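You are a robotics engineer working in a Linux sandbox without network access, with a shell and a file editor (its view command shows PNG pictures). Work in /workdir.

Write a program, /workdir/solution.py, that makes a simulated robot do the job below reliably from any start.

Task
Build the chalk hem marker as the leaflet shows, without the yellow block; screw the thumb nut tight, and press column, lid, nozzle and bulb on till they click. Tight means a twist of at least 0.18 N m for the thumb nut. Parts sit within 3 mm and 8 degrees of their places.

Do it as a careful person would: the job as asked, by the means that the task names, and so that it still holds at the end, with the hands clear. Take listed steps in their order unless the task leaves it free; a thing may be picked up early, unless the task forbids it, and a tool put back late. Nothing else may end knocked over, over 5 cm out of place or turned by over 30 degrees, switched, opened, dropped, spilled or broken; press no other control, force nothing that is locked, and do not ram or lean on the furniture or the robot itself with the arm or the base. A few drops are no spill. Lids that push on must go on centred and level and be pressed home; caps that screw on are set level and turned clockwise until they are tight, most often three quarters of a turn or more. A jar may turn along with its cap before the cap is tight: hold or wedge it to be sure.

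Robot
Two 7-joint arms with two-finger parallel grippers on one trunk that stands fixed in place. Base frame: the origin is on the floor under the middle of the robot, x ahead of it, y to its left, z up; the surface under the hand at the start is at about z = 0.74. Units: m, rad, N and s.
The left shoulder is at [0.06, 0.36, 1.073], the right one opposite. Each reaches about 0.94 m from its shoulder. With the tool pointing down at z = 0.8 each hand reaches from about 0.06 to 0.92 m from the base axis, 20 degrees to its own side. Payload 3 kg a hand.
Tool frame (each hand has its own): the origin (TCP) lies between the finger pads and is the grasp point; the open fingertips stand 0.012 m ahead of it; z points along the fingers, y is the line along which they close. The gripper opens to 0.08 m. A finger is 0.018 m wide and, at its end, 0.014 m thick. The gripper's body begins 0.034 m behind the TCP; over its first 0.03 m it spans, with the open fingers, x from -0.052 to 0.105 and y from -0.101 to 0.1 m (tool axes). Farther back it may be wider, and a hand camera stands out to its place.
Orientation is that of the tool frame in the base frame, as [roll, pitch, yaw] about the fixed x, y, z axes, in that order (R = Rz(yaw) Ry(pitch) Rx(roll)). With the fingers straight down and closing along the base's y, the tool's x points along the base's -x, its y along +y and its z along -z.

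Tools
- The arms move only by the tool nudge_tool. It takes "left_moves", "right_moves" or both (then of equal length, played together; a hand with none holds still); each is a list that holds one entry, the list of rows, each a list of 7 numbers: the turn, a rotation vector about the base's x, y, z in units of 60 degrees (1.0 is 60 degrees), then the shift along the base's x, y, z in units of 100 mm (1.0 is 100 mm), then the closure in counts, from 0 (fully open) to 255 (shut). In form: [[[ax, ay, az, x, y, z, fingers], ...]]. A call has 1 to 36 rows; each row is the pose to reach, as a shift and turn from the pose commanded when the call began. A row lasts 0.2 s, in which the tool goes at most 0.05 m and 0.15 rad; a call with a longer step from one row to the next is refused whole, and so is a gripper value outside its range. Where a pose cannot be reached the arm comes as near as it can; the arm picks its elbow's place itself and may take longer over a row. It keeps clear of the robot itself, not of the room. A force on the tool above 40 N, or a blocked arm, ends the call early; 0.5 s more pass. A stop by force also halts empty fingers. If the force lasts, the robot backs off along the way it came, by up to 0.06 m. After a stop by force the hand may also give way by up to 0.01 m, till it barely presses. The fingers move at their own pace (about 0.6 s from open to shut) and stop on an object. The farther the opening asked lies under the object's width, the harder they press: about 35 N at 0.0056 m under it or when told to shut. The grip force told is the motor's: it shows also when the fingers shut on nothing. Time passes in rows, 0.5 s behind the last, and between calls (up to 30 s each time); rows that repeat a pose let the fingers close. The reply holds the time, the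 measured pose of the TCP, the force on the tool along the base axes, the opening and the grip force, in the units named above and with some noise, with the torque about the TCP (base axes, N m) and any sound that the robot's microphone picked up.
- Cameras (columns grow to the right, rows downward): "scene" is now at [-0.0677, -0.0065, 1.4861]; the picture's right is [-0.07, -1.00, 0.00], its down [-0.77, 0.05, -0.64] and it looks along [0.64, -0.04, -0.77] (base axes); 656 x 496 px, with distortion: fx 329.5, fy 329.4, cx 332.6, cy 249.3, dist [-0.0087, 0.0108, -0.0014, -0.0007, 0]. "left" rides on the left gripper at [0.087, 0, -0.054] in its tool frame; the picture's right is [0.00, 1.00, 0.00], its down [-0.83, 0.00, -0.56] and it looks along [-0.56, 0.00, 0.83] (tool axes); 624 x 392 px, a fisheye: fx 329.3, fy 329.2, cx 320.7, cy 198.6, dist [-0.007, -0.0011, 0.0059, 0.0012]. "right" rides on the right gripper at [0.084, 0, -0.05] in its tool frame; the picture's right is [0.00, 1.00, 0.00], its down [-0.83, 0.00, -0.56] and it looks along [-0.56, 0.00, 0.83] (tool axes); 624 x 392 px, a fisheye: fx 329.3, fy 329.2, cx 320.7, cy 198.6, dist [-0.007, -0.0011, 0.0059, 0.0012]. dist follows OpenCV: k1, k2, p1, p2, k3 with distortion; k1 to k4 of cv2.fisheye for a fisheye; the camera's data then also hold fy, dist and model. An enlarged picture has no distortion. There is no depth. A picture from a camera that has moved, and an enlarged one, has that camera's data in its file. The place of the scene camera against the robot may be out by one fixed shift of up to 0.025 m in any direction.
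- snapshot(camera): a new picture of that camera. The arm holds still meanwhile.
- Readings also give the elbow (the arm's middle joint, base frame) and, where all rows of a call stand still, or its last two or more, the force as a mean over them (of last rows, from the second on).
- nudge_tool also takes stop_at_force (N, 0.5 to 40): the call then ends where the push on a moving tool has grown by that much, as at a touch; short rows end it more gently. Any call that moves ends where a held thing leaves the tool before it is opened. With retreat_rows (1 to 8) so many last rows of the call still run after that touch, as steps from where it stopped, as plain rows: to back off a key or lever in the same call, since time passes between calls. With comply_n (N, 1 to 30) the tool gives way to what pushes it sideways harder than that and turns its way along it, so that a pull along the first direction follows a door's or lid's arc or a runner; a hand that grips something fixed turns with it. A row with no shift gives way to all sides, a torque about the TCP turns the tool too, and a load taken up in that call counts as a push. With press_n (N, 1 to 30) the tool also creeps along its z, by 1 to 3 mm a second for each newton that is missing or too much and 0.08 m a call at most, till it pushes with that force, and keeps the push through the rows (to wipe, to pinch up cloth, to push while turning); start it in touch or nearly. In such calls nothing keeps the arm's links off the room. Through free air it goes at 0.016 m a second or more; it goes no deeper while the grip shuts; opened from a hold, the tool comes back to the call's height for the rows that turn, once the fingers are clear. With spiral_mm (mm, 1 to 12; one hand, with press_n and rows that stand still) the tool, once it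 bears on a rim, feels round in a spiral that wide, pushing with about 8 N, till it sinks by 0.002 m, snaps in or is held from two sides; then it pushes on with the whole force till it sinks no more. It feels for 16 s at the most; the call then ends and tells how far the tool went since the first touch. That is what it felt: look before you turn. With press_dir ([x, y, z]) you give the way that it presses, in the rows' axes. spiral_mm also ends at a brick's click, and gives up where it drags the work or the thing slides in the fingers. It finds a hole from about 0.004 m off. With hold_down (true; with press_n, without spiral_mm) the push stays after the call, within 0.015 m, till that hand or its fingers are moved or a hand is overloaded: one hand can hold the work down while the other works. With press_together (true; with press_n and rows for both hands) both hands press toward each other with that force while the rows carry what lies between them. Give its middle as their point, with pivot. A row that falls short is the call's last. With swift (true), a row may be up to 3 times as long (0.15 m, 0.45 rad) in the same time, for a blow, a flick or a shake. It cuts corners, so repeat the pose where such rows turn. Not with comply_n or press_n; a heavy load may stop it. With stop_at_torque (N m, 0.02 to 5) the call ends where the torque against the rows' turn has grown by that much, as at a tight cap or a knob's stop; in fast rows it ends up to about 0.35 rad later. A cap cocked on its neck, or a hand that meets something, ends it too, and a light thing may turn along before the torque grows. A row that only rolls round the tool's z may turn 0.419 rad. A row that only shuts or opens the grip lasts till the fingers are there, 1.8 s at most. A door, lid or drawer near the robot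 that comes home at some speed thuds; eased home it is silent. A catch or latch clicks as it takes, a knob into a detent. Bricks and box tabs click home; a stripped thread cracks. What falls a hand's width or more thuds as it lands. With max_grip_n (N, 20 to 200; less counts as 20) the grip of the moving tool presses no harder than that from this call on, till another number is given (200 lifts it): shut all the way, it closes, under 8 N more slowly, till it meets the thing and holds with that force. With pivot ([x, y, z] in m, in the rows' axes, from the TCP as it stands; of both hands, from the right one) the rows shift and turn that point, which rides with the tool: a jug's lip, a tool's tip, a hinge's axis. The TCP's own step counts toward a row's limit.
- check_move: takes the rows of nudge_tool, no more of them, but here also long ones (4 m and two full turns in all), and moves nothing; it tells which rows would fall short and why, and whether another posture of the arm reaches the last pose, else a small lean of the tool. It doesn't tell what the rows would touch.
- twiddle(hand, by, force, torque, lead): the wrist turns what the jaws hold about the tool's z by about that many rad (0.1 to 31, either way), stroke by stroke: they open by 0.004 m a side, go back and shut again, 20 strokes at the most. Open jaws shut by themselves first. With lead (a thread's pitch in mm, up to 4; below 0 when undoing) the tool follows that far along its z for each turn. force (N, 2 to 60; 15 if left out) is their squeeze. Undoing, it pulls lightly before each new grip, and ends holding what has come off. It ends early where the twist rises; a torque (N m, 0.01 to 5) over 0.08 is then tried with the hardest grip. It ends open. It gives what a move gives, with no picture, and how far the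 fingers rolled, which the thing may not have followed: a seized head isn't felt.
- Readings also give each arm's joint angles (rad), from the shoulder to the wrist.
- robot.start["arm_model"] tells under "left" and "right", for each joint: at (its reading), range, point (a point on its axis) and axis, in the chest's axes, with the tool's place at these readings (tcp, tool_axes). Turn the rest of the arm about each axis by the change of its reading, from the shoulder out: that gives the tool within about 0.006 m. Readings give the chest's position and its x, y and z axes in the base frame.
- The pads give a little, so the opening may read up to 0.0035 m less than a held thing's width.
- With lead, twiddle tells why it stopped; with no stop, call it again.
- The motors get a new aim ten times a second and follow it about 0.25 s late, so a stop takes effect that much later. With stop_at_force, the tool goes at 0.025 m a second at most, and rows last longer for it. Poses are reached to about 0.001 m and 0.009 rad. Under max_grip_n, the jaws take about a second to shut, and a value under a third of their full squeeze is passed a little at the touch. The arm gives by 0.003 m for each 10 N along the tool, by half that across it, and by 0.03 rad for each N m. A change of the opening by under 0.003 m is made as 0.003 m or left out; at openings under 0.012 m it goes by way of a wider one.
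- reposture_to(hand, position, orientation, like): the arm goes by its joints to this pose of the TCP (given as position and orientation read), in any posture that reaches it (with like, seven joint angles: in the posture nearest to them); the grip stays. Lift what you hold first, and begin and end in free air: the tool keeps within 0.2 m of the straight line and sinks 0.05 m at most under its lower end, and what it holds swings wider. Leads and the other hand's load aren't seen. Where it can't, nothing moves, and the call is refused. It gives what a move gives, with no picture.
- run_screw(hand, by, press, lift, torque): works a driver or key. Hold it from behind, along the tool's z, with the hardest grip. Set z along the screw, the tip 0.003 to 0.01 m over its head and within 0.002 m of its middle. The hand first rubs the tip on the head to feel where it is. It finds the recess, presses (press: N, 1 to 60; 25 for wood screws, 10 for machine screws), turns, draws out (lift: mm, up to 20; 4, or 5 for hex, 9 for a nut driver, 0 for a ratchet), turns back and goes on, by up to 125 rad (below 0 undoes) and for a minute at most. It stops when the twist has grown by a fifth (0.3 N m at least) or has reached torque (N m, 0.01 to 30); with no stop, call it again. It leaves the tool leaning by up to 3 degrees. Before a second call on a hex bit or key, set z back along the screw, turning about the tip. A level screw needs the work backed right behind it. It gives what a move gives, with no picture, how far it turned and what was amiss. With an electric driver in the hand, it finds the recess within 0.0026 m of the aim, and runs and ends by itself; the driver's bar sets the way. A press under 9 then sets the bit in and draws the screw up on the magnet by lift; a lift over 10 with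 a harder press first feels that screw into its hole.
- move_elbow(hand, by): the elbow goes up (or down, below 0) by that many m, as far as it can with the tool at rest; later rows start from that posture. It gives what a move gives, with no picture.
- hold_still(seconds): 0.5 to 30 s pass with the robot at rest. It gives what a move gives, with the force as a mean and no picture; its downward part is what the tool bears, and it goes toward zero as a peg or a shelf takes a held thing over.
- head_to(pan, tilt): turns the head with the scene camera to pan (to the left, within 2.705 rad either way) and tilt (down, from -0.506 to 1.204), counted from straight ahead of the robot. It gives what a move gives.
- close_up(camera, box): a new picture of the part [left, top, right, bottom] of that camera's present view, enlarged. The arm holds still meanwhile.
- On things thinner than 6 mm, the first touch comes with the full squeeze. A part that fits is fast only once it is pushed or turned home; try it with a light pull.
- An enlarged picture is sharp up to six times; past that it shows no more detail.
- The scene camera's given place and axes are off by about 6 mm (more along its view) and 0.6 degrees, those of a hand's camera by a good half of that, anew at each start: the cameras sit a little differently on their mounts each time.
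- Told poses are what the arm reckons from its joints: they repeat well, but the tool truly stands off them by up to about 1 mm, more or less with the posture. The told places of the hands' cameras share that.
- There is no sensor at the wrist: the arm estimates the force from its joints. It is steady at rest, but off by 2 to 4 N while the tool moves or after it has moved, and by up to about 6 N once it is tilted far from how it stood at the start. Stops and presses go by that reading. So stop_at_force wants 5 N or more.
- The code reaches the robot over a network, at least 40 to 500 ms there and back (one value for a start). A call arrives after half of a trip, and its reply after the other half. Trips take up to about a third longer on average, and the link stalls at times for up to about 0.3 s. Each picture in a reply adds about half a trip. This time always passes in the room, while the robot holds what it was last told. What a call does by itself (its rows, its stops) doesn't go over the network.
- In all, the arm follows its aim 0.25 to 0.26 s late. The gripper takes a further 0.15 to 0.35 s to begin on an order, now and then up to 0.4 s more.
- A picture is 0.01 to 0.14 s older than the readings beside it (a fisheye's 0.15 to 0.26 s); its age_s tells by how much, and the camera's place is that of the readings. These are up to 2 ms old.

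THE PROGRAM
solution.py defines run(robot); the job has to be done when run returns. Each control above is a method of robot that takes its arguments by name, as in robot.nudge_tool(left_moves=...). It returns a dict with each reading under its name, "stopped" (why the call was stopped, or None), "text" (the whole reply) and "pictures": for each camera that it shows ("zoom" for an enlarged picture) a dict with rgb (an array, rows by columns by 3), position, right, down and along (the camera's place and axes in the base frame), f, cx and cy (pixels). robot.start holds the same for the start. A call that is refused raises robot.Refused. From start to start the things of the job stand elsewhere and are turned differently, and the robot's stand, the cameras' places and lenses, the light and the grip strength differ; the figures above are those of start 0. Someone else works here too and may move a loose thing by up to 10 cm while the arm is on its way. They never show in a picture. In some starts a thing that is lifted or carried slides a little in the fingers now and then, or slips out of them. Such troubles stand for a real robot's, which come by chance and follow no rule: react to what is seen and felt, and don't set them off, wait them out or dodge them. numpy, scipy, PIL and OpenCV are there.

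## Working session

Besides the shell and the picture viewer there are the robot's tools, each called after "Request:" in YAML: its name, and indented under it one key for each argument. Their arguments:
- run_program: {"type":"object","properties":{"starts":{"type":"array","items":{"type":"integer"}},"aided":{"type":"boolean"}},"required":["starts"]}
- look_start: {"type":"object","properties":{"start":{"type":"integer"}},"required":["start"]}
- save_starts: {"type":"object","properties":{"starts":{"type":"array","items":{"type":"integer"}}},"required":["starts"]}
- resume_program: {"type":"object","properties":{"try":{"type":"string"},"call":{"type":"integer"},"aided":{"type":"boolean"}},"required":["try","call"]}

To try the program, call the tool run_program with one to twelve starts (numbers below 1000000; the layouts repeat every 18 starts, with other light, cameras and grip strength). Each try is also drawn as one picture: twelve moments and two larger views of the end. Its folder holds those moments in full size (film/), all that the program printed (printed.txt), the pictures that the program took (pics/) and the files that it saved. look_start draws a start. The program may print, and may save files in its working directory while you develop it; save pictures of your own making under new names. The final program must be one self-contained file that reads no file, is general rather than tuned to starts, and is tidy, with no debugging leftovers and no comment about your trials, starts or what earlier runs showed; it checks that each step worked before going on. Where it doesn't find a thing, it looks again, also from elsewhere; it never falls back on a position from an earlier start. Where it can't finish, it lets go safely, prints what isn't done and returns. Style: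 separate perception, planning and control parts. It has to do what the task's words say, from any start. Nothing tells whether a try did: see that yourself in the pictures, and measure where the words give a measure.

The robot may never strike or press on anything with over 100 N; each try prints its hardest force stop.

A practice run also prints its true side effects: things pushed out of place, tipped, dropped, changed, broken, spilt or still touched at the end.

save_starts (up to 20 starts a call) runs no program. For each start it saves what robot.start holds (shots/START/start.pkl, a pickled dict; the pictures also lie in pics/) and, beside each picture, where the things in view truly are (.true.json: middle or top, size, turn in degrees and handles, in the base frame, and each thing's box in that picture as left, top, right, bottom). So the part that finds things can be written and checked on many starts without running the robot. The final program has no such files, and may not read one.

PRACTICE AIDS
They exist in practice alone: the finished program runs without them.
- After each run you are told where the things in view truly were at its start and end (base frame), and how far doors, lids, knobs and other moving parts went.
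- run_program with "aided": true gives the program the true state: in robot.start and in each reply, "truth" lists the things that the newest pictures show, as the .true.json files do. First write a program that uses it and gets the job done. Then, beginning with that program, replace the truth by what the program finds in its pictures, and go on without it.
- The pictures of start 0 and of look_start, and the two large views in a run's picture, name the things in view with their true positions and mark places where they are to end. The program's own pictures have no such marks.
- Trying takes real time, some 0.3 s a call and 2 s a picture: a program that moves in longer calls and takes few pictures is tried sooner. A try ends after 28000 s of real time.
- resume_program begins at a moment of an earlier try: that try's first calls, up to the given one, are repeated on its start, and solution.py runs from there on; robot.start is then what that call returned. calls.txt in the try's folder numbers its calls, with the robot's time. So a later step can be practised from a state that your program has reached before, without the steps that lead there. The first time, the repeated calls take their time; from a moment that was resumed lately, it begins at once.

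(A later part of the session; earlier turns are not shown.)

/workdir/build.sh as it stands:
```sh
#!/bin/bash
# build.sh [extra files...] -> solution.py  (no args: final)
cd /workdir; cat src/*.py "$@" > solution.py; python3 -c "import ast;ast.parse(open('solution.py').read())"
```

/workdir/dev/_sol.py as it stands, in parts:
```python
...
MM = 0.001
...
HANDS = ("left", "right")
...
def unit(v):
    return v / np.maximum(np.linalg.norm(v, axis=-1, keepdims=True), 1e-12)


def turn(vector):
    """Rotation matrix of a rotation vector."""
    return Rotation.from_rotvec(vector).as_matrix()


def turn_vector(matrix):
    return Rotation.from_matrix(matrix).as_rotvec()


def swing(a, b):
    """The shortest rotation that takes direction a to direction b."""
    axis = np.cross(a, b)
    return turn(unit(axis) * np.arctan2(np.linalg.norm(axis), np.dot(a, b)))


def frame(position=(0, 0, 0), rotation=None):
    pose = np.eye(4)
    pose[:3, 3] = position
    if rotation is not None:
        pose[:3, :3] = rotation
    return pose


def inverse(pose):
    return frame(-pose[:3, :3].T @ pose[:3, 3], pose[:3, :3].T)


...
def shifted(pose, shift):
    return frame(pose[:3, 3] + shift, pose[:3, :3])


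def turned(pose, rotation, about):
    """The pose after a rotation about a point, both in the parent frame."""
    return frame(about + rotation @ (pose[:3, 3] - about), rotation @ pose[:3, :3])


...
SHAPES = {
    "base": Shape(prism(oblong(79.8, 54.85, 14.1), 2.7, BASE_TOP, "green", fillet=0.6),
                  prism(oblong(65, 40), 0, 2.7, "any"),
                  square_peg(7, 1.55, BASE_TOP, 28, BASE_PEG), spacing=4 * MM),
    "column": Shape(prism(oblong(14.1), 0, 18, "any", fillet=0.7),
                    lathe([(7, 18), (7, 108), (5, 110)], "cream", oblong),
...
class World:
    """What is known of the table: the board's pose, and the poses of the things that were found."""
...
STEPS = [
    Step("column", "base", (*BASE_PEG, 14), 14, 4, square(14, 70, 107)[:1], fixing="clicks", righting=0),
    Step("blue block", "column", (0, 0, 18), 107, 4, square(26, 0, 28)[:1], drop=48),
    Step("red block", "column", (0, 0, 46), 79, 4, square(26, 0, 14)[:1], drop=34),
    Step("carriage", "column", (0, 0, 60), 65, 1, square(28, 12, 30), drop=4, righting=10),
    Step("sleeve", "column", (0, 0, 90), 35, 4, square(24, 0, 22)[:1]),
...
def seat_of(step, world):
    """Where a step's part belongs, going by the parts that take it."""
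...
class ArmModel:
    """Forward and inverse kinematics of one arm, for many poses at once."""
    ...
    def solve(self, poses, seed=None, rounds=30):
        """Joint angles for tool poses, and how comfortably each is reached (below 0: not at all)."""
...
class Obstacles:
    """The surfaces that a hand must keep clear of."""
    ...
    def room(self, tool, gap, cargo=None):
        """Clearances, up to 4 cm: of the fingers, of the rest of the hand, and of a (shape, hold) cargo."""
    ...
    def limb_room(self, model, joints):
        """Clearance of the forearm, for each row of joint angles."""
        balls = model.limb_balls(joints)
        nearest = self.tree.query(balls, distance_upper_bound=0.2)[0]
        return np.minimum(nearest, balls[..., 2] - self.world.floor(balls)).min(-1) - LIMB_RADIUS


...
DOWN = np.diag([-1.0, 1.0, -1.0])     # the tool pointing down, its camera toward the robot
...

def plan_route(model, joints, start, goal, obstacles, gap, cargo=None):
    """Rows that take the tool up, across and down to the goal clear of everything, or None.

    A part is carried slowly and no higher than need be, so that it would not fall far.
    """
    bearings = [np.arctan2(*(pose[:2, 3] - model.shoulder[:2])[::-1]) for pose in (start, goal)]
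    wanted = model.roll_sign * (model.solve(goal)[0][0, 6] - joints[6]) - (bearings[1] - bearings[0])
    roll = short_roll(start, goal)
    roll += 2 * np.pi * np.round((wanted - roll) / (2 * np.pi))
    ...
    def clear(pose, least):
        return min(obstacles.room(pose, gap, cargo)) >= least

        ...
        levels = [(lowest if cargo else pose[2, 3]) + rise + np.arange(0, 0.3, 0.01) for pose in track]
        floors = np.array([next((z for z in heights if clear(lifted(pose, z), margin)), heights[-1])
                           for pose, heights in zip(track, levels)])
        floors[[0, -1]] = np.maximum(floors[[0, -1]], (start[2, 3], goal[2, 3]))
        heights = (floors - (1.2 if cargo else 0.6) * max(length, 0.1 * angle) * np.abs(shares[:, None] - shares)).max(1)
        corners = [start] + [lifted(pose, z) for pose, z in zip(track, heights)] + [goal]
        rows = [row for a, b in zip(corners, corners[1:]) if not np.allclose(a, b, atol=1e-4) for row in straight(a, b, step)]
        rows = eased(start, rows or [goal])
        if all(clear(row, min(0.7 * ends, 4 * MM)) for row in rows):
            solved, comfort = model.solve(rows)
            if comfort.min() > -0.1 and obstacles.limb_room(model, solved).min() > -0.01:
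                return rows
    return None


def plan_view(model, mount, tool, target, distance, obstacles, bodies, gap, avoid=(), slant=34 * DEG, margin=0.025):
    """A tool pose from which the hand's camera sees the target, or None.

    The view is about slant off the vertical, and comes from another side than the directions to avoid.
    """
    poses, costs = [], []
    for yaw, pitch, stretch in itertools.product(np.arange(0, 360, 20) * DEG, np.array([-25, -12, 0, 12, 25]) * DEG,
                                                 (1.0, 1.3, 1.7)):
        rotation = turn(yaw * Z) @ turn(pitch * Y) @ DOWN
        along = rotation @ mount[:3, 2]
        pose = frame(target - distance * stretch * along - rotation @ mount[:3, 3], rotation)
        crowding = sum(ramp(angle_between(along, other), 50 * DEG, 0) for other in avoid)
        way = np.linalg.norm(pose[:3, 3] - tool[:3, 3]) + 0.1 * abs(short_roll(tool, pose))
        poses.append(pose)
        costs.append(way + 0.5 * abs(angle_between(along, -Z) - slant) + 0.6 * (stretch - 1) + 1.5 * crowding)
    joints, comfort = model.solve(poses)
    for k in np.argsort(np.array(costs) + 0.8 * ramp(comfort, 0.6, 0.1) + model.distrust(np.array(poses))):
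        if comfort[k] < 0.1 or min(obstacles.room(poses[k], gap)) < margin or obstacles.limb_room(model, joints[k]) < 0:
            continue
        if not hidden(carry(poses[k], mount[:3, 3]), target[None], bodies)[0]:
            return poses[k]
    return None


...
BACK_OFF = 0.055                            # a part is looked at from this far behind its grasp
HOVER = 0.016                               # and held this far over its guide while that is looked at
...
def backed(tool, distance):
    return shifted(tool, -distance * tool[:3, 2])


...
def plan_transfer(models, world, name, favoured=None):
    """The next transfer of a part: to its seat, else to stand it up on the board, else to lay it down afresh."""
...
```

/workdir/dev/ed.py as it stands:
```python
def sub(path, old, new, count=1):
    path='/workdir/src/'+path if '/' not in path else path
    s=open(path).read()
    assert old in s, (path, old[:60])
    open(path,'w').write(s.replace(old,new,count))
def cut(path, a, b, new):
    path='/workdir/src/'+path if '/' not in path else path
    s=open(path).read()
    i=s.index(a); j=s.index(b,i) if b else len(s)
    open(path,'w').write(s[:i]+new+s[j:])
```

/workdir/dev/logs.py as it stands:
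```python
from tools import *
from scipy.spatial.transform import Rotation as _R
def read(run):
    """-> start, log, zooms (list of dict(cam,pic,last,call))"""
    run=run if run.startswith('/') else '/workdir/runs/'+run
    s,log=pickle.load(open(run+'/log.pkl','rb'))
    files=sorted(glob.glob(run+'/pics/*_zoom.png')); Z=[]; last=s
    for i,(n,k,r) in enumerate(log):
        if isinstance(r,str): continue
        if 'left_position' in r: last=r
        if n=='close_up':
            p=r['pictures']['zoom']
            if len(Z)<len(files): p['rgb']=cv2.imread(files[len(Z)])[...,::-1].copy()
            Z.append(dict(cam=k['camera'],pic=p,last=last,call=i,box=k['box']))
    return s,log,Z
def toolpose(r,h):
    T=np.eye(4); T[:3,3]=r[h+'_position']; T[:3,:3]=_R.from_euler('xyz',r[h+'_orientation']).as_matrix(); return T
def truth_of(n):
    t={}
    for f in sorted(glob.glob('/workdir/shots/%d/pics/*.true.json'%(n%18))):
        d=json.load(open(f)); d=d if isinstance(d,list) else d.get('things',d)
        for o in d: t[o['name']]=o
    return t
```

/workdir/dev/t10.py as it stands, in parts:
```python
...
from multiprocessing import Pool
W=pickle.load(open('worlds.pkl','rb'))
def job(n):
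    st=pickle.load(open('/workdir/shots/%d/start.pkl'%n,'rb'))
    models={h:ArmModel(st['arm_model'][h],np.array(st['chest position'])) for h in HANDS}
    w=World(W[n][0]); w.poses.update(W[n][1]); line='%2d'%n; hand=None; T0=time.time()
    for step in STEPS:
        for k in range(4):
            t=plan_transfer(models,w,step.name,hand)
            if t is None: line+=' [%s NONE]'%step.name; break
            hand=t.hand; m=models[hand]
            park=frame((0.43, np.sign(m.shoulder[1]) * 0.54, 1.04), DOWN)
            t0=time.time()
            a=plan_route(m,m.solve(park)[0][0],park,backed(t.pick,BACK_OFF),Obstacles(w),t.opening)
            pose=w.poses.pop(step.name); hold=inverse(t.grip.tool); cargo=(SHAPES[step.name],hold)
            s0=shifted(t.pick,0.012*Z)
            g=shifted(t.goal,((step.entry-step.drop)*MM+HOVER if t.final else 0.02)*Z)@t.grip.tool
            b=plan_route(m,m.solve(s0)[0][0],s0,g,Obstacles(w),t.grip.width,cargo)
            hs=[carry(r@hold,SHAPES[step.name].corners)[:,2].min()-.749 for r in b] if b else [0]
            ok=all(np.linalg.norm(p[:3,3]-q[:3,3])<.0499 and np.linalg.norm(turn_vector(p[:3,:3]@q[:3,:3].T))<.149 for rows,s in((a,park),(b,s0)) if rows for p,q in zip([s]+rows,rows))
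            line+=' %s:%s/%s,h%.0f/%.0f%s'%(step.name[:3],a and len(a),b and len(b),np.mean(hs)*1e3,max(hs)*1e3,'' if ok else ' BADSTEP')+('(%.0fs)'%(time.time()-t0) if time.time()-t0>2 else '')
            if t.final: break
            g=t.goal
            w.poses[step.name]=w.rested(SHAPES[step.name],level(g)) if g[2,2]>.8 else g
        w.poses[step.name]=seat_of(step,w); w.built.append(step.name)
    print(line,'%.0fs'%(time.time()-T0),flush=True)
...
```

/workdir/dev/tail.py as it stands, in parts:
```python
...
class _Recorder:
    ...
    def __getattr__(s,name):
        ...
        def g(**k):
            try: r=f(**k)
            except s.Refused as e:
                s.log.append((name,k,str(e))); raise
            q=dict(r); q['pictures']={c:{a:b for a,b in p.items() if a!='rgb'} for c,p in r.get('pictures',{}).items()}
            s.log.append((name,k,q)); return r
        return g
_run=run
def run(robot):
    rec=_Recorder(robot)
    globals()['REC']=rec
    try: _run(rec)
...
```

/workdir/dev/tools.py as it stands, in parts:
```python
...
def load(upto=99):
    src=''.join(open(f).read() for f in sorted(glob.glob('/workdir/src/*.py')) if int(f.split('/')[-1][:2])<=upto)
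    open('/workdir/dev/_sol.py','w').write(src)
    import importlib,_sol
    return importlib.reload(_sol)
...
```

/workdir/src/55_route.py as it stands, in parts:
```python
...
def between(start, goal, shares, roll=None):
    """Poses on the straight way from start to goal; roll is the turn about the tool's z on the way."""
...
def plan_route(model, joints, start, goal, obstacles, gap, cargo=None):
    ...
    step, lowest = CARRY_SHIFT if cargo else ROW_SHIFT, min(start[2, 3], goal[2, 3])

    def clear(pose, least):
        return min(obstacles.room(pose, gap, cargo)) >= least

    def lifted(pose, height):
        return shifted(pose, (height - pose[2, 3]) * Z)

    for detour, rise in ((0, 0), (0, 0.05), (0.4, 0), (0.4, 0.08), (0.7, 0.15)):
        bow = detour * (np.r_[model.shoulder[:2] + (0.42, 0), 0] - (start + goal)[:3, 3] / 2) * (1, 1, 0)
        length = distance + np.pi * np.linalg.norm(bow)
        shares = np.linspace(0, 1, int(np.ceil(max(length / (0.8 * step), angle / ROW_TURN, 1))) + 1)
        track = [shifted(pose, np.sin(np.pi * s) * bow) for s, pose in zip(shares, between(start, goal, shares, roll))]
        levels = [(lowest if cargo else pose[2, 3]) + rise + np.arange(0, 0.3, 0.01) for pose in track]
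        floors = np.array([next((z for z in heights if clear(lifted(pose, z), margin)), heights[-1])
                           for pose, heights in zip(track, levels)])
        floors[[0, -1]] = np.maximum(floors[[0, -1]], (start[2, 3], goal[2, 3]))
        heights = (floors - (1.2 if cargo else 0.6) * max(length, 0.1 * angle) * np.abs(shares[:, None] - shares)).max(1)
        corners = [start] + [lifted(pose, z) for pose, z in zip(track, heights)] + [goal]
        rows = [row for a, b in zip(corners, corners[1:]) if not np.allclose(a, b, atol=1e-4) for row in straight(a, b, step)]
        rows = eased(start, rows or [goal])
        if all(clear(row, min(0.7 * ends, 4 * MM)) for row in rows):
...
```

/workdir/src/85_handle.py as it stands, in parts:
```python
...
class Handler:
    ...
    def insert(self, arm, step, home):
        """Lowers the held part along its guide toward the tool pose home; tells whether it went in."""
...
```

```bash
cd /workdir/dev && cat > t11.py <<'E'
from logs import *
S=load(60)
from _sol import *
import _sol
W=pickle.load(open('worlds.pkl','rb'))
n=6
st=pickle.load(open('/workdir/shots/%d/start.pkl'%n,'rb'))
models={h:ArmModel(st['arm_model'][h],np.array(st['chest position'])) for h in HANDS}
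w=World(W[n][0]); w.poses.update(W[n][1]); hand=None
src=open('_sol.py').read(); i=src.index('def plan_route'); j=src.index('def plan_view')
exec(src[i:j].replace("        if all(clear(row","        s_,c_=model.solve(rows); print(detour,rise,'ends',round(ends,4),'margin',round(margin,4),'clear',[round(min(obstacles.room(r,gap,cargo))*1e3) for r in rows],'comfort',c_.round(1),'limb',obstacles.limb_room(model,s_).min().round(3),'h',heights.round(2))\n        if all(clear(row"),_sol.__dict__)
np.set_printoptions(linewidth=200,legacy='1.25')
for step in STEPS:
    if step.name in('jar','nozzle'):
        t=plan_transfer(models,w,step.name,'right'); m=models[t.hand]
        park=frame((0.43, np.sign(m.shoulder[1]) * 0.54, 1.04), DOWN)
        print(step.name,t.hand,t.pick.round(2),m.solve(t.pick))
        if step.name=='jar': a=_sol.plan_route(m,m.solve(park)[0][0],park,backed(t.pick,BACK_OFF),Obstacles(w),t.opening)
        else:
            pose=w.poses.pop(step.name); hold=inverse(t.grip.tool); cargo=(SHAPES[step.name],hold)
            s0=shifted(t.pick,0.012*Z)
            g=shifted(t.goal,((step.entry-step.drop)*MM+HOVER if t.final else 0.02)*Z)@t.grip.tool
            print(g.round(2),m.solve(g))
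            b=_sol.plan_route(m,m.solve(s0)[0][0],s0,g,Obstacles(w),t.grip.width,cargo)
    w.poses[step.name]=seat_of(step,w); w.built.append(step.name)
E
export OMP_NUM_THREADS=1 OPENBLAS_NUM_THREADS=1; python3 t11.py | cut -c1-420
```

```text
jar right [[ 0.08  0.94  0.34  0.46]
 [ 0.98 -0.01 -0.21 -0.19]
 [-0.19  0.35 -0.92  0.78]
 [ 0.    0.    0.    1.  ]] (array([[ 3.47121955e-01,  3.67476456e-01,  1.53403453e-03,  2.49855915e+00, -1.53275264e+00,  3.15404005e-01, -2.82904344e+00]]), array([0.19540401]))
0 0 ends 0.0355 margin 0.028 clear [40, 40, 40, 40, 40, 40, 40, 40, 40, 40, 40, 40, 40, 40, 40, 40, 40, 40, 40, 40, 40, 40, 40, 40, 40, 40, 40, 40, 40, 40, 40, 40, 40, 39, 37, 36] comfort [ 0.1  0.1  0.1  0.1  0.   0.  -0.  -0.  -0.1 -0.1 -0.1 -1.  -1.  -1.  -1.  -1.  -1.  -1.  -1.  -1.  -1.  -1.  -1.  -1.  -1.  -1.  -1.  -0.1 -0.1 -0.  -0.   0.   0.   0.1  0.1  0.1] limb 0.211 h [1.04 1.03 1.03 1.02 1.01 1.01 1.   1
0 0.05 ends 0.0355 margin 0.028 clear [40, 40, 40, 40, 40, 40, 40, 40, 40, 40, 40, 40, 40, 40, 40, 40, 40, 40, 40, 40, 40, 40, 40, 40, 40, 40, 40, 40, 40, 40, 40, 40, 40, 40, 40, 40, 40, 40, 40, 36] comfort [ 0.2  0.2  0.2  0.2  0.2  0.1  0.1  0.1  0.1  0.   0.  -0.  -0.  -0.1 -0.1 -0.1 -1.  -1.  -1.  -1.  -1.  -1.  -1.  -1.  -1.  -1.  -1.  -1.  -1.  -1.  -1.  -0.1 -0.1 -0.1 -0.  -0.   0.   0.   0.1
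  0.1] limb 0.211 h [1.09 1.08 1.08 1.07 1.06 1.06 1.05 1.05 1.04 1.03 1.03 1.02 1.01 1.01 1.   1.   0.99 0.98 0.98 0.97 0.96 0.96 0.95 0.95 0.94 0.93 0.93 0.92 0.91 0.91 0.9  0.9  0.89 0.88 0.88]
0.4 0 ends 0.0355 margin 0.028 clear [40, 40, 40, 40, 40, 40, 40, 40, 40, 40, 40, 40, 40, 40, 40, 40, 40, 40, 40, 40, 40, 40, 40, 40, 40, 40, 40, 40, 40, 40, 40, 40, 40, 38, 37, 36] comfort [ 0.1  0.1  0.1  0.1  0.1  0.   0.  -0.  -0.  -0.  -0.1 -0.1 -0.1 -0.1 -1.  -1.  -1.  -1.  -1.  -1.  -1.  -1.  -1.  -1.  -1.  -0.1 -0.1 -0.1 -0.  -0.  -0.   0.   0.   0.1  0.1  0.1] limb 0.211 h [1.04 1.03 1.03 1.02 1.01 1.01 1.  
0.4 0.08 ends 0.0355 margin 0.028 clear [40, 40, 40, 40, 40, 40, 40, 40, 40, 40, 40, 40, 40, 40, 40, 40, 40, 40, 40, 40, 40, 40, 40, 40, 40, 40, 40, 40, 40, 40, 40, 40, 40, 40, 40, 40, 40, 40, 40, 36] comfort [ 0.2  0.2  0.3  0.3  0.2  0.2  0.2  0.2  0.1  0.1  0.1  0.1  0.   0.   0.  -0.  -0.  -0.  -0.  -0.1 -0.1 -0.1 -0.1 -0.1 -0.1 -1.  -1.  -1.  -1.  -0.1 -0.1 -0.1 -0.1 -0.1 -0.  -0.  -0.   0.   0.1
  0.1] limb 0.211 h [1.12 1.11 1.11 1.1  1.09 1.09 1.08 1.08 1.07 1.06 1.06 1.05 1.04 1.04 1.03 1.03 1.02 1.01 1.01 1.   0.99 0.99 0.98 0.98 0.97 0.96 0.96 0.95 0.94 0.94 0.93 0.93 0.92 0.91 0.91]
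0.7 0.15 ends 0.0355 margin 0.028 clear [40, 40, 40, 40, 40, 40, 40, 40, 40, 40, 40, 40, 40, 40, 40, 40, 40, 40, 40, 40, 40, 40, 40, 40, 40, 40, 40, 40, 40, 40, 40, 40, 40, 40, 40, 40, 40, 40, 40, 40, 40, 40, 40, 36] comfort [ 0.2  0.2  0.3  0.4  0.5  0.4  0.4  0.4  0.4  0.3  0.3  0.3  0.3  0.2  0.2  0.2  0.2  0.2  0.1  0.1  0.1  0.1  0.1  0.1  0.   0.   0.   0.  -0.  -0.  -0.  -0.  -0.  -0.  -0.  -0.1 -0.2 -0.2 -0.3
 -0.2 -0.   0.   0.1  0.1] limb 0.211 h [1.19 1.18 1.18 1.17 1.16 1.16 1.15 1.15 1.14 1.13 1.13 1.12 1.11 1.11 1.1  1.1  1.09 1.08 1.08 1.07 1.06 1.06 1.05 1.05 1.04 1.03 1.03 1.02 1.01 1.01 1.   1.   0.99 0.98 0.98]
nozzle right [[-0.66 -0.6   0.45  0.56]
 [-0.5   0.8   0.33 -0.45]
 [-0.56 -0.01 -0.83  0.77]
 [ 0.    0.    0.    1.  ]] (array([[-0.13429355,  0.49660489, -0.04451273,  2.29316903,  1.7623408 ,  0.43958421, -2.50010495]]), array([0.1376592]))
[[ 0.28 -0.87  0.41  0.51]
 [-0.48 -0.5  -0.72 -0.18]
 [ 0.83  0.   -0.56  0.81]
 [ 0.    0.    0.    1.  ]] (array([[ 0.62710933,  0.48529407,  0.03367004,  2.25781447, -1.20971199,  1.09214344, -0.44588523]]), array([0.44218553]))
0 0 ends 0.0101 margin 0.018 clear [15, 20, 19, 27, 24, 22, 20, 18, 27, 25, 24, 22, 20, 24, 19, 26, 22, 27, 22, 20, 21, 19, 24, 25, 24, 23, 23, 23, 24, 25, 26, 28, 20, 23, 27, 20, 20, 20] comfort [ 0.2  0.2  0.1  0.1  0.  -0.1 -1.  -1.  -1.  -1.  -1.  -1.  -1.  -1.  -1.  -1.  -1.  -1.  -0.1  0.   0.1  0.1  0.1  0.2  0.2  0.2  0.2  0.2  0.3  0.3  0.3  0.3  0.3  0.4  0.4  0.4  0.4  0.4] limb 0.142 h [0.79 0.79 0.8  0.8
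0 0.05 ends 0.0101 margin 0.018 clear [23, 35, 40, 40, 40, 40, 40, 40, 40, 40, 40, 40, 40, 40, 33, 29, 26, 22, 27, 22, 20, 21, 19, 24, 25, 24, 23, 23, 23, 24, 25, 26, 28, 30, 33, 37, 40, 30, 20] comfort [ 0.2  0.2  0.3  0.3  0.2  0.1  0.  -0.  -1.  -1.  -1.  -1.  -1.  -1.  -1.  -1.  -1.  -1.  -1.  -0.1  0.   0.1  0.1  0.1  0.2  0.2  0.2  0.2  0.2  0.3  0.3  0.3  0.3  0.3  0.4  0.4  0.4  0.4  0.4] limb 0.158 h [0.83 0
0.4 0 ends 0.0101 margin 0.018 clear [15, 20, 19, 27, 25, 23, 21, 19, 27, 25, 24, 22, 20, 19, 21, 27, 23, 18, 22, 20, 20, 24, 22, 25, 24, 23, 23, 23, 24, 25, 26, 28, 20, 23, 27, 20, 20, 20] comfort [ 0.2  0.2  0.1  0.1  0.  -0.1 -1.  -1.  -1.  -1.  -1.  -1.  -1.  -1.  -1.  -1.  -1.  -1.  -1.  -0.1 -0.   0.   0.1  0.1  0.2  0.2  0.2  0.2  0.2  0.2  0.3  0.3  0.3  0.4  0.4  0.4  0.4  0.4] limb 0.167 h [0.79 0.79 0.8  0
0.4 0.08 ends 0.0101 margin 0.018 clear [23, 37, 40, 40, 40, 40, 40, 40, 40, 40, 40, 40, 40, 40, 40, 40, 40, 40, 40, 40, 40, 40, 39, 40, 40, 40, 40, 40, 40, 40, 40, 40, 40, 40, 40, 40, 40, 40, 40, 33, 20] comfort [ 0.2  0.3  0.3  0.3  0.3  0.2  0.2  0.1  0.1  0.  -0.1 -1.  -1.  -1.  -1.  -1.  -1.  -1.  -1.  -1.  -0.1 -0.   0.1  0.1  0.1  0.1  0.1  0.1  0.1  0.2  0.2  0.2  0.2  0.3  0.3  0.3  0.4  0.4  0.4
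  0.4  0.4] limb 0.167 h [0.86 0.86 0.86 0.86 0.86 0.86 0.86 0.86 0.86 0.86 0.86 0.86 0.86 0.86 0.86 0.86 0.86 0.86 0.86 0.86 0.86 0.86 0.86 0.86 0.86 0.86 0.86 0.86 0.86 0.86 0.86 0.86 0.86 0.86 0.86]
0.7 0.15 ends 0.0101 margin 0.018 clear [25, 40, 40, 40, 40, 40, 40, 40, 40, 40, 40, 40, 40, 40, 40, 40, 40, 40, 40, 40, 40, 40, 40, 40, 40, 40, 40, 40, 40, 40, 40, 40, 40, 40, 40, 40, 40, 40, 40, 40, 40, 40, 40, 35, 20] comfort [ 0.2  0.3  0.3  0.3  0.2  0.2  0.2  0.2  0.1  0.1  0.1  0.  -0.  -0.1 -1.  -1.  -1.  -1.  -1.  -0.1 -0.   0.  -0.  -0.  -0.  -0.  -0.  -0.   0.   0.   0.   0.1  0.1  0.1  0.2  0.2  0.2  0.3 
  0.4  0.4  0.4  0.4  0.4  0.4] limb 0.167 h [0.93 0.93 0.93 0.93 0.93 0.93 0.93 0.93 0.93 0.93 0.93 0.93 0.93 0.93 0.93 0.93 0.93 0.93 0.93 0.93 0.93 0.93 0.93 0.93 0.93 0.93 0.93 0.93 0.93 0.93 0.93 0.93 0.93 0.93 0.93]
```

```bash
cd /workdir/dev && python3 - <<'E'
from ed import *
sub('55_route.py','''    for detour, rise in ((0, 0), (0, 0.05), (0.4, 0), (0.4, 0.08), (0.7, 0.15)):
''','''    def righted(pose, share):
        return turned(pose, turn(share * turn_vector(swing(pose[:3, 2], unit(0.15 * X - Z)))), pose[:3, 3])

    for detour, rise, righting in ((0, 0, 0), (0, 0, 1), (0, 0.05, 1), (0.4, 0, 0), (0.4, 0.08, 1), (0.7, 0.15, 1)):
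''')
sub('55_route.py','''        track = [shifted(pose, np.sin(np.pi * s) * bow) for s, pose in zip(shares, between(start, goal, shares, roll))]
''','''        track = [righted(shifted(pose, swell * bow), righting * min(1.5 * swell, 1))
                 for swell, pose in zip(np.sin(np.pi * shares), between(start, goal, shares, roll))]
''')
E
export OMP_NUM_THREADS=1 OPENBLAS_NUM_THREADS=1; timeout 570 python3 t10.py 6 2 3 7 8 9 11 13 14 15 17
```

```text
 2 col:22/16,h34/52 blu:12/27,h65/157 red:27/25,h67/162 car:26/27,h108/162 sle:18/19,h90/162 nut:12/28,h71/162 jar:13/19,h89/162 sie:23/22,h84/162 lid:11/23,h81/162 noz:13/21,h29/41 noz:12/25,h27/41 noz:13/15,h76/142 pip:10/21,h78/162 bul:29/21,h94/149 53s
 6 col:18/12,h32/52 blu:12/33,h59/162 red:11/27,h65/163 car:18/18,h87/162 sle:26/26,h69/162 nut:13/26,h69/162 jar:42/42,h60/156 sie:16/23,h108/163 lid:19/23,h76/152 noz:13/None,h0/0(2s) noz:29/23,h70/142 pip:20/23,h74/152 bul:16/22,h115/167 58s
 3 col:15/16,h35/52 blu:12/21,h76/162 red:13/20,h81/162 car:17/15,h113/162 sle:40/19,h84/162 nut:32/22,h81/160 jar:14/21,h116/162 sie:13/17,h100/162 lid:24/20,h96/163 [nozzle NONE] pip:26/27,h78/161 bul:16/22,h117/167 69s
 7 col:18/8,h38/52 blu:16/15,h99/162 red:13/14,h105/162 car:14/18,h83/162 sle:23/21,h92/162 nut:13/14,h112/162 jar:13/19,h77/152 sie:22/25,h65/142 lid:10/27,h65/162 noz:25/30,h21/30 noz:13/30,h27/39 noz:14/16,h74/142 [pipe NONE] bul:18/28,h134/170 70s
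 8 col:14/25,h31/52 blu:26/18,h78/162 red:12/33,h63/162 car:16/27,h140/162 sle:12/19,h83/162 nut:10/20,h79/162 jar:25/23,h84/156 sie:20/19,h71/142 lid:13/21,h67/152 noz:14/16,h25/29 noz:13/26,h78/152 pip:14/20,h79/152 bul:22/16,h30/43 bul:14/30,h68/153 34s
11 col:26/16,h34/52 blu:14/23,h76/162 red:12/23,h72/162 car:30/16,h91/162 sle:32/23,h88/162 nut:13/28,h85/162 jar:13/20,h89/162 sie:26/20,h86/162 lid:12/23,h85/162 noz:12/23,h27/40 noz:14/17,h78/142 [pipe NONE] bul:21/27,h74/153 bul:18/21,h104/163 45s
 9 col:17/16,h34/52 blu:12/23,h76/162 red:15/21,h75/159 car:25/13,h121/162 sle:26/20,h85/162 nut:24/22,h79/162 jar:16/16,h111/162 sie:20/25,h80/162 lid:10/22,h84/162 [nozzle NONE] pip:12/23,h85/162 bul:32/16,h110/153 90s
13 col:15/16,h35/52 blu:13/25,h62/162 red:23/23,h78/162 car:23/14,h98/162 sle:24/16,h96/162 nut:12/25,h85/162 jar:29/39,h123/161(2s) sie:24/23,h82/162 lid:16/23,h98/162 noz:23/22,h28/58 noz:25/28,h72/142 pip:18/20,h101/162 bul:20/26,h135/175(2s) 37s
15 col:16/16,h34/52 blu:12/24,h75/162 red:32/25,h72/158 car:18/15,h110/162 sle:39/20,h80/158 nut:22/22,h83/162 jar:16/17,h82/162 sie:10/23,h84/162 lid:12/18,h105/162 noz:26/21,h26/31 noz:12/22,h96/166 noz:24/16,h73/141 pip:15/21,h85/162 bul:22/23,h126/172 38s
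17 col:17/16,h34/52 blu:16/23,h74/162 red:27/21,h76/162 car:14/16,h99/162 sle:21/19,h93/162 nut:23/26,h76/162 jar:16/29,h66/133 jar:14/25,h76/162 sie:23/23,h83/162 lid:11/19,h104/162 noz:18/14,h25/30 noz:13/16,h78/142 pip:12/15,h99/162 bul:18/26,h86/151 29s
14 col:16/16,h35/52 blu:11/22,h76/162 red:26/25,h75/162 car:26/26,h77/161 sle:27/28,h107/162 nut:28/20,h91/162 jar:28/19,h95/162 sie:17/40,h50/122 sie:24/32,h30/43 sie:14/18,h78/142 lid:12/19,h96/162 noz:13/35,h87/156 noz:18/20,h64/142 pip:11/21,h79/162 bul:23/28,h134/176 88s
```

```bash
cd /workdir && python3 - <<'E'
import sys; sys.path.insert(0,'dev')
from ed import *
sub('/workdir/dev/tail.py',"            s.log.append((name,k,q)); return r","            s.log.append((name,k,q))\n            if r.get('clock',0)>_CAP: raise SystemError('time cap')\n            return r")
sub('/workdir/dev/tail.py',"_run=run\n","_run=run\n_CAP=1150\nTRIES=5\n")
E
./build.sh dev/tail.py
```

```text
(no output)
```

Request:
run_program:
  starts: [12,0,3,7,13,17,16,9]
  aided: true

```text
start 12: the program ran to its end; ended at 1022 s after 446 calls; force stops 0; side effects: hem bulb is still touched; picture: runs/016_start12/film.png
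truly, at the start (base frame, m): hem marker base middle [0.537, -0.036, 0.763], turned -88.0 degrees; blue gauge block middle [0.357, 0.218, 0.763], turned 162.0 degrees; red gauge block middle [0.43, 0.209, 0.756], turned -98.0 degrees; marker carriage middle [0.406, 0.11, 0.764], turned 177.0 degrees; top sleeve middle [0.568, 0.161, 0.76], turned -64.0 degrees; chalk jar middle [0.356, -0.09, 0.77], turned -13.0 degrees; chalk sieve middle [0.477, -0.243, 0.755], turned 72.0 degrees; feed pipe middle [0.355, -0.283, 0.759], turned -174.0 degrees; scale column middle [0.582, 0.116, 0.811], turned -88.0 degrees; thumb nut middle [0.549, 0.289, 0.754], turned 107.0 degrees; jar lid middle [0.383, -0.371, 0.756], turned 1.0 degrees; fan nozzle middle [0.597, -0.368, 0.76], turned -176.0 degrees; puffer bulb middle [0.625, -0.12, 0.766], turned 129.0 degrees; yellow gauge block middle [0.579, 0.206, 0.759], turned -78.0 degrees; hem marker work board middle [0.497, -0.037, 0.75], turned -88.0 degrees; hem marker leaflet middle [0.812, 0.065, 0.873], turned -94.0 degrees
truly, at the end (base frame, m): hem marker base middle [0.538, -0.023, 0.763], turned -86.0 degrees; blue gauge block middle [0.553, -0.07, 0.795], turned 93.0 degrees; red gauge block middle [0.553, -0.07, 0.816], turned 3.0 degrees; marker carriage middle [0.54, -0.025, 0.838], turned -87.0 degrees; top sleeve middle [0.553, -0.071, 0.864], turned -177.0 degrees; chalk jar middle [0.555, -0.026, 0.849], turned -13.0 degrees; chalk sieve middle [0.554, -0.026, 0.86], turned -48.0 degrees; feed pipe middle [0.535, -0.027, 0.879], turned -87.0 degrees; scale column middle [0.553, -0.07, 0.826], turned -176.0 degrees; thumb nut middle [0.553, -0.07, 0.88], turned 141.0 degrees; jar lid middle [0.554, -0.026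, 0.87], turned 55.0 degrees; fan nozzle middle [0.502, -0.029, 0.852], turned -87.0 degrees; puffer bulb middle [0.491, 0.023, 0.88], turned 87.0 degrees; hem marker work board middle [0.497, -0.037, 0.75], turned -88.0 degrees; yellow gauge block middle [0.579, 0.206, 0.759], turned -78.0 degrees; hem marker leaflet middle [0.812, 0.065, 0.873], turned -94.0 degrees
Looking again: the left hand was stopped in its turn.
Looking again: the bulb does not show between the fingers.
Looking again: the bulb does not show between the fingers.
Looking again: the bulb does not show between the fingers.
Looking again: the bulb does not show between the fingers.
Looking again: the bulb does not show between the fingers.
Not done: the bulb could not be fitted.
real 1691 s, cpu 121 s

start 0: the program ran to its end; ended at 953 s after 452 calls; force stops 0; side effects: hem bulb is still touched; picture: runs/016_start0/film.png
truly, at the start (base frame, m): hem marker base middle [0.588, -0.028, 0.763], turned -90.0 degrees; blue gauge block middle [0.426, 0.265, 0.763], turned -176.0 degrees; red gauge block middle [0.635, 0.377, 0.754], turned -15.0 degrees; marker carriage middle [0.436, -0.014, 0.764], turned -43.0 degrees; top sleeve middle [0.685, 0.12, 0.76], turned -51.0 degrees; chalk jar middle [0.408, -0.127, 0.77], turned -161.0 degrees; chalk sieve middle [0.588, -0.304, 0.755], turned -50.0 degrees; feed pipe middle [0.403, -0.281, 0.759], turned 5.0 degrees; scale column middle [0.638, 0.122, 0.811], turned -90.0 degrees; thumb nut middle [0.523, 0.216, 0.754], turned 164.0 degrees; jar lid middle [0.422, -0.385, 0.756], turned 82.0 degrees; fan nozzle middle [0.672, -0.379, 0.76], turned 112.0 degrees; puffer bulb middle [0.693, -0.125, 0.766], turned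 142.0 degrees; yellow gauge block middle [0.638, 0.212, 0.759], turned -80.0 degrees; hem marker work board middle [0.548, -0.028, 0.75], turned -90.0 degrees; hem marker leaflet middle [0.853, 0.059, 0.873], turned -85.0 degrees
truly, at the end (base frame, m): hem marker base middle [0.588, -0.029, 0.763], turned -92.0 degrees; blue gauge block middle [0.598, -0.077, 0.795], turned 90.0 degrees; red gauge block middle [0.599, -0.076, 0.816], turned -2.0 degrees; marker carriage middle [0.589, -0.031, 0.838], turned -92.0 degrees; top sleeve middle [0.598, -0.077, 0.864], turned -5.0 degrees; chalk jar middle [0.603, -0.032, 0.849], turned -95.0 degrees; chalk sieve middle [0.603, -0.032, 0.86], turned -133.0 degrees; feed pipe middle [0.584, -0.031, 0.879], turned 88.0 degrees; scale column middle [0.598, -0.077, 0.826], turned 179.0 degrees; thumb nut middle [0.598, -0.077, 0.88], turned 0.0 degrees; jar lid middle [0.603, -0.032, 0.87], turned -170.0 degrees; fan nozzle middle [0.55, -0.031, 0.853], turned -92.0 degrees; puffer bulb middle [0.647, -0.032, 0.899], turned 130.0 degrees; hem marker work board middle [0.548, -0.028, 0.75], turned -90.0 degrees; hem marker leaflet middle [0.853, 0.059, 0.873], turned -85.0 degrees; yellow gauge block middle [0.638, 0.212, 0.759], turned -80.0 degrees
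Looking again: the carriage does not sit in its place.
Looking again: the bulb does not show between the fingers.
Looking again: the bulb does not show between the fingers.
Looking again: the bulb does not show between the fingers.
Looking again: the bulb does not show between the fingers.
Looking again: the bulb does not show between the fingers.
Not done: the bulb could not be fitted.
real 1591 s, cpu 134 s

start 3: the program ran to its end; ended at 931 s after 405 calls; force stops 0; side effects: none; picture: runs/016_start3/film.png
truly, at the start (base frame, m): hem marker base middle [0.533, 0.01, 0.763], turned -90.0 degrees; blue gauge block middle [0.416, 0.26, 0.763], turned -3.0 degrees; red gauge block middle [0.637, 0.242, 0.756], turned -152.0 degrees; marker carriage middle [0.374, 0.009, 0.764], turned -14.0 degrees; top sleeve middle [0.334, 0.127, 0.76], turned -58.0 degrees; chalk jar middle [0.565, -0.176, 0.77], turned 137.0 degrees; chalk sieve middle [0.653, -0.229, 0.755], turned 88.0 degrees; feed pipe middle [0.47, -0.35, 0.759], turned 88.0 degrees; scale column middle [0.583, 0.161, 0.811], turned -90.0 degrees; thumb nut middle [0.327, 0.241, 0.752], turned -46.0 degrees; jar lid middle [0.678, -0.283, 0.747], turned -127.0 degrees; fan nozzle middle [0.367, -0.322, 0.76], turned 90.0 degrees; puffer bulb middle [0.634, -0.175, 0.766], turned -76.0 degrees; yellow gauge block middle [0.582, 0.251, 0.759], turned -80.0 degrees; hem marker work board middle [0.493, 0.01, 0.75], turned -90.0 degrees; hem marker leaflet middle [0.828, 0.026, 0.873], turned -78.0 degrees
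truly, at the end (base frame, m): hem marker base middle [0.533, 0.01, 0.763], turned -90.0 degrees; blue gauge block middle [0.545, -0.038, 0.795], turned 0.0 degrees; red gauge block middle [0.545, -0.038, 0.816], turned -90.0 degrees; marker carriage middle [0.499, -0.048, 0.838], turned 0.0 degrees; top sleeve middle [0.546, -0.038, 0.864], turned -90.0 degrees; chalk jar middle [0.502, -0.033, 0.849], turned 77.0 degrees; chalk sieve middle [0.501, -0.033, 0.86], turned -35.0 degrees; feed pipe middle [0.47, -0.35, 0.759], turned 88.0 degrees; scale column middle [0.545, -0.038, 0.826], turned -180.0 degrees; thumb nut middle [0.545, -0.038, 0.88], turned -144.0 degrees; jar lid middle [0.502, -0.033, 0.87], turned -123.0 degrees; fan nozzle middle [0.367, -0.322, 0.76], turned 90.0 degrees; puffer bulb middle [0.633, -0.174, 0.766], turned -75.0 degrees; hem marker work board middle [0.493, 0.01, 0.75], turned -90.0 degrees; yellow gauge block middle [0.582, 0.251, 0.759], turned -80.0 degrees
Looking again: the part slipped out of the left hand.
Looking again: the part slipped out of the left hand.
Looking again: the fingers did not close on the red block.
Looking again: the part slipped out of the left hand.
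Looking again: there is no way to take the nozzle.
Looking again: there is no way to take the nozzle.
Looking again: there is no way to take the nozzle.
Looking again: there is no way to take the nozzle.
Looking again: there is no way to take the nozzle.
Not done: the nozzle could not be fitted.
real 1488 s, cpu 218 s

start 7: the program ran to its end; ended at 943 s after 402 calls; force stops 0; side effects: none; picture: runs/016_start7/film.png
truly, at the start (base frame, m): hem marker base middle [0.563, 0.028, 0.763], turned 33.0 degrees; blue gauge block middle [0.733, 0.172, 0.763], turned -42.0 degrees; red gauge block middle [0.671, 0.244, 0.756], turned -44.0 degrees; marker carriage middle [0.5, -0.19, 0.764], turned 1.0 degrees; top sleeve middle [0.751, 0.007, 0.76], turned 163.0 degrees; chalk jar middle [0.614, -0.21, 0.77], turned 100.0 degrees; chalk sieve middle [0.745, -0.355, 0.755], turned 114.0 degrees; feed pipe middle [0.462, -0.262, 0.755], turned 98.0 degrees; scale column middle [0.687, 0.106, 0.811], turned -87.0 degrees; thumb nut middle [0.592, 0.222, 0.754], turned 83.0 degrees; jar lid middle [0.501, -0.382, 0.756], turned -25.0 degrees; fan nozzle middle [0.626, -0.353, 0.76], turned 73.0 degrees; puffer bulb middle [0.746, 0.11, 0.766], turned -38.0 degrees; yellow gauge block middle [0.682, 0.196, 0.759], turned -77.0 degrees; hem marker work board middle [0.605, -0.049, 0.75], turned -87.0 degrees; hem marker leaflet middle [0.931, -0.153, 0.873], turned -88.0 degrees
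truly, at the end (base frame, m): hem marker base middle [0.563, 0.028, 0.763], turned 32.0 degrees; blue gauge block middle [0.597, 0.063, 0.795], turned -58.0 degrees; red gauge block middle [0.597, 0.063, 0.816], turned -58.0 degrees; marker carriage middle [0.564, 0.029, 0.838], turned 32.0 degrees; top sleeve middle [0.598, 0.063, 0.864], turned 32.0 degrees; chalk jar middle [0.558, 0.042, 0.849], turned 133.0 degrees; chalk sieve middle [0.557, 0.041, 0.86], turned 161.0 degrees; feed pipe middle [0.571, 0.026, 0.88], turned 38.0 degrees; scale column middle [0.597, 0.063, 0.826], turned -58.0 degrees; thumb nut middle [0.597, 0.063, 0.88], turned -175.0 degrees; jar lid middle [0.558, 0.042, 0.87], turned -125.0 degrees; fan nozzle middle [0.588, -0.002, 0.853], turned 32.0 degrees; puffer bulb middle [0.517, 0.017, 0.856], turned -124.0 degrees
Looking again: the fingers did not close on the bulb.
Looking again: the fingers did not close on the bulb.
real 1579 s, cpu 135 s

start 13: the program ran to its end; ended at 7 s after 2 calls; force stops 1, the hardest at 40 N; side effects: none; picture: runs/016_start13/film.png
truly, at the start (base frame, m): hem marker base middle [0.69, 0.117, 0.763], turned -88.0 degrees; blue gauge block middle [0.724, 0.478, 0.763], turned 79.0 degrees; red gauge block middle [0.508, 0.385, 0.756], turned -61.0 degrees; marker carriage middle [0.554, 0.107, 0.764], turned -164.0 degrees; top sleeve middle [0.535, 0.2, 0.76], turned 16.0 degrees; chalk jar middle [0.8, 0.05, 0.77], turned 42.0 degrees; chalk sieve middle [0.518, -0.222, 0.755], turned 58.0 degrees; feed pipe middle [0.802, -0.123, 0.759], turned -171.0 degrees; scale column middle [0.736, 0.268, 0.811], turned -88.0 degrees; thumb nut middle [0.59, 0.324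, 0.754], turned -147.0 degrees; jar lid middle [0.751, -0.202, 0.756], turned -165.0 degrees; fan nozzle middle [0.6, -0.173, 0.76], turned 133.0 degrees; puffer bulb middle [0.609, -0.061, 0.766], turned -105.0 degrees; hem marker work board middle [0.65, 0.116, 0.75], turned -88.0 degrees; yellow gauge block middle [0.734, 0.358, 0.759], turned -78.0 degrees
truly, at the end (base frame, m): hem marker base middle [0.69, 0.117, 0.763], turned -88.0 degrees; blue gauge block middle [0.724, 0.478, 0.763], turned 79.0 degrees; red gauge block middle [0.508, 0.385, 0.756], turned -61.0 degrees; marker carriage middle [0.554, 0.107, 0.764], turned -164.0 degrees; top sleeve middle [0.535, 0.2, 0.76], turned 16.0 degrees; chalk jar middle [0.8, 0.05, 0.77], turned 42.0 degrees; chalk sieve middle [0.518, -0.222, 0.755], turned 58.0 degrees; feed pipe middle [0.802, -0.123, 0.759], turned -171.0 degrees; scale column middle [0.736, 0.268, 0.811], turned -88.0 degrees; thumb nut middle [0.59, 0.324, 0.754], turned -147.0 degrees; jar lid middle [0.751, -0.202, 0.756], turned -165.0 degrees; fan nozzle middle [0.6, -0.173, 0.76], turned 133.0 degrees; puffer bulb middle [0.609, -0.061, 0.766], turned -105.0 degrees
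Not done: the right hand was stopped on its way.
real 7 s, cpu 0 s

start 17: the program ran to its end; ended at 1111 s after 489 calls; force stops 0; side effects: hem bulb is still touched; picture: runs/016_start17/film.png
truly, at the start (base frame, m): hem marker base middle [0.585, -0.04, 0.763], turned -90.0 degrees; blue gauge block middle [0.551, 0.276, 0.763], turned -9.0 degrees; red gauge block middle [0.555, 0.231, 0.756], turned -102.0 degrees; marker carriage middle [0.445, -0.083, 0.764], turned -113.0 degrees; top sleeve middle [0.442, 0.129, 0.76], turned -36.0 degrees; chalk jar middle [0.741, -0.2, 0.756], turned 91.0 degrees; chalk sieve middle [0.669, -0.386, 0.755], turned 107.0 degrees; feed pipe middle [0.573, -0.258, 0.759], turned -171.0 degrees; scale column middle [0.635, 0.11, 0.811], turned -90.0 degrees; thumb nut middle [0.443, 0.181, 0.754], turned -47.0 degrees; jar lid middle [0.53, -0.311, 0.756], turned -77.0 degrees; fan nozzle middle [0.558, -0.407, 0.76], turned 13.0 degrees; puffer bulb middle [0.688, 0.063, 0.766], turned -163.0 degrees; yellow gauge block middle [0.635, 0.2, 0.759], turned -80.0 degrees; hem marker work board middle [0.545, -0.04, 0.75], turned -90.0 degrees; hem marker leaflet middle [0.897, 0.022, 0.873], turned -86.0 degrees
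truly, at the end (base frame, m): hem marker base middle [0.585, -0.04, 0.763], turned -91.0 degrees; blue gauge block middle [0.596, -0.088, 0.795], turned 89.0 degrees; red gauge block middle [0.596, -0.088, 0.816], turned -1.0 degrees; marker carriage middle [0.55, -0.098, 0.838], turned -1.0 degrees; top sleeve middle [0.597, -0.089, 0.864], turned -91.0 degrees; chalk jar middle [0.553, -0.083, 0.849], turned 46.0 degrees; chalk sieve middle [0.554, -0.083, 0.86], turned 120.0 degrees; feed pipe middle [0.553, -0.102, 0.879], turned 179.0 degrees; scale column middle [0.596, -0.088, 0.826], turned 179.0 degrees; thumb nut middle [0.596, -0.088, 0.88], turned -99.0 degrees; jar lid middle [0.553, -0.083, 0.87], turned -78.0 degrees; fan nozzle middle [0.552, -0.136, 0.853], turned -1.0 degrees; puffer bulb middle [0.525, -0.048, 0.903], turned 180.0 degrees; hem marker work board middle [0.545, -0.04, 0.75], turned -90.0 degrees; yellow gauge block middle [0.635, 0.2, 0.759], turned -80.0 degrees; hem marker leaflet middle [0.897, 0.022, 0.873], turned -86.0 degrees
Looking again: the right hand was stopped on its way.
Looking again: the right hand was stopped on its way.
Looking again: the right hand was stopped on its way.
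Looking again: the bulb does not show between the fingers.
Looking again: the bulb does not show between the fingers.
Looking again: the bulb does not show between the fingers.
Looking again: the bulb does not show between the fingers.
Looking again: the bulb does not show between the fingers.
Not done: the bulb could not be fitted.
real 1700 s, cpu 143 s

start 16: the program ran to its end; ended at 884 s after 408 calls; force stops 0; side effects: none; picture: runs/016_start16/film.png
truly, at the start (base frame, m): hem marker base middle [0.729, -0.052, 0.763], turned -90.0 degrees; blue gauge block middle [0.834, 0.183, 0.763], turned -124.0 degrees; red gauge block middle [0.64, 0.241, 0.756], turned 128.0 degrees; marker carriage middle [0.593, -0.1, 0.764], turned 71.0 degrees; top sleeve middle [0.577, 0.113, 0.76], turned -44.0 degrees; chalk jar middle [0.533, -0.219, 0.77], turned 162.0 degrees; chalk sieve middle [0.573, -0.334, 0.755], turned -137.0 degrees; feed pipe middle [0.688, -0.27, 0.759], turned -175.0 degrees; scale column middle [0.78, 0.098, 0.811], turned -90.0 degrees; thumb nut middle [0.537, 0.244, 0.754], turned 7.0 degrees; jar lid middle [0.702, -0.368, 0.756], turned -82.0 degrees; fan nozzle middle [0.775, -0.425, 0.76], turned 72.0 degrees; puffer bulb middle [0.827, -0.166, 0.766], turned 70.0 degrees; yellow gauge block middle [0.78, 0.188, 0.759], turned -80.0 degrees; hem marker work board middle [0.689, -0.052, 0.75], turned -90.0 degrees
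truly, at the end (base frame, m): hem marker base middle [0.739, -0.03, 0.763], turned -97.0 degrees; blue gauge block middle [0.745, -0.079, 0.795], turned 173.0 degrees; red gauge block middle [0.745, -0.079, 0.816], turned -7.0 degrees; marker carriage middle [0.698, -0.083, 0.838], turned -9.0 degrees; top sleeve middle [0.745, -0.079, 0.864], turned -101.0 degrees; chalk jar middle [0.702, -0.068, 0.849], turned -115.0 degrees; chalk sieve middle [0.702, -0.067, 0.86], turned -118.0 degrees; feed pipe middle [0.688, -0.27, 0.759], turned -175.0 degrees; scale column middle [0.744, -0.079, 0.826], turned -8.0 degrees; thumb nut middle [0.744, -0.079, 0.88], turned -174.0 degrees; jar lid middle [0.702, -0.068, 0.87], turned 45.0 degrees; fan nozzle middle [0.775, -0.425, 0.76], turned 71.0 degrees; puffer bulb middle [0.828, -0.166, 0.766], turned 70.0 degrees; hem marker leaflet middle [1.027, -0.135, 0.873], turned -74.0 degrees; hem marker work board middle [0.689, -0.052, 0.75], turned -90.0 degrees
Looking again: the carriage does not sit in its place.
Looking again: the nut cannot be reached from above.
Looking again: the right hand was stopped in its turn.
Looking again: the nut is nowhere to be seen.
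Looking again: the nut does not sit in its place.
Looking again: there is no way to take the nozzle.
Looking again: no hand has a view of the nozzle.
Looking again: there is no way to take the nozzle.
Looking again: there is no way to take the nozzle.
Looking again: no hand has a view of the nozzle.
Not done: the nozzle could not be fitted.
real 1435 s, cpu 157 s

start 9: the program ran to its end; ended at 753 s after 315 calls; force stops 0; side effects: none; picture: runs/016_start9/film.png
truly, at the start (base frame, m): hem marker base middle [0.585, -0.04, 0.763], turned -90.0 degrees; blue gauge block middle [0.529, 0.263, 0.763], turned -15.0 degrees; red gauge block middle [0.715, 0.197, 0.753], turned 158.0 degrees; marker carriage middle [0.692, -0.036, 0.764], turned -88.0 degrees; top sleeve middle [0.388, 0.094, 0.76], turned -159.0 degrees; chalk jar middle [0.669, -0.166, 0.77], turned -35.0 degrees; chalk sieve middle [0.56, -0.432, 0.755], turned 98.0 degrees; feed pipe middle [0.629, -0.376, 0.759], turned 28.0 degrees; scale column middle [0.635, 0.11, 0.811], turned -90.0 degrees; thumb nut middle [0.412, 0.215, 0.754], turned -82.0 degrees; jar lid middle [0.45, -0.365, 0.756], turned 28.0 degrees; fan nozzle middle [0.563, -0.313, 0.76], turned -2.0 degrees; puffer bulb middle [0.446, -0.029, 0.766], turned -5.0 degrees; yellow gauge block middle [0.635, 0.2, 0.759], turned -80.0 degrees; hem marker work board middle [0.545, -0.04, 0.75], turned -90.0 degrees; hem marker leaflet middle [0.862, 0.015, 0.873], turned -87.0 degrees
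truly, at the end (base frame, m): hem marker base middle [0.586, -0.04, 0.763], turned -91.0 degrees; blue gauge block middle [0.597, -0.089, 0.795], turned -1.0 degrees; red gauge block middle [0.597, -0.089, 0.816], turned -1.0 degrees; marker carriage middle [0.551, -0.098, 0.838], turned -1.0 degrees; top sleeve middle [0.598, -0.088, 0.864], turned 179.0 degrees; chalk jar middle [0.554, -0.083, 0.849], turned -137.0 degrees; chalk sieve middle [0.555, -0.084, 0.86], turned -91.0 degrees; feed pipe middle [0.629, -0.376, 0.759], turned 28.0 degrees; scale column middle [0.597, -0.088, 0.826], turned -91.0 degrees; thumb nut middle [0.597, -0.088, 0.88], turned 73.0 degrees; jar lid middle [0.554, -0.083, 0.87], turned 164.0 degrees; fan nozzle middle [0.564, -0.313, 0.76], turned -2.0 degrees; puffer bulb middle [0.446, -0.03, 0.766], turned -5.0 degrees; hem marker work board middle [0.545, -0.04, 0.75], turned -90.0 degrees; hem marker leaflet middle [0.862, 0.015, 0.873], turned -87.0 degrees
Looking again: there is no way to take the nozzle.
Looking again: there is no way to take the nozzle.
Looking again: there is no way to take the nozzle.
Looking again: there is no way to take the nozzle.
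Looking again: there is no way to take the nozzle.
Not done: the nozzle could not be fitted.
real 1306 s, cpu 244 s
```

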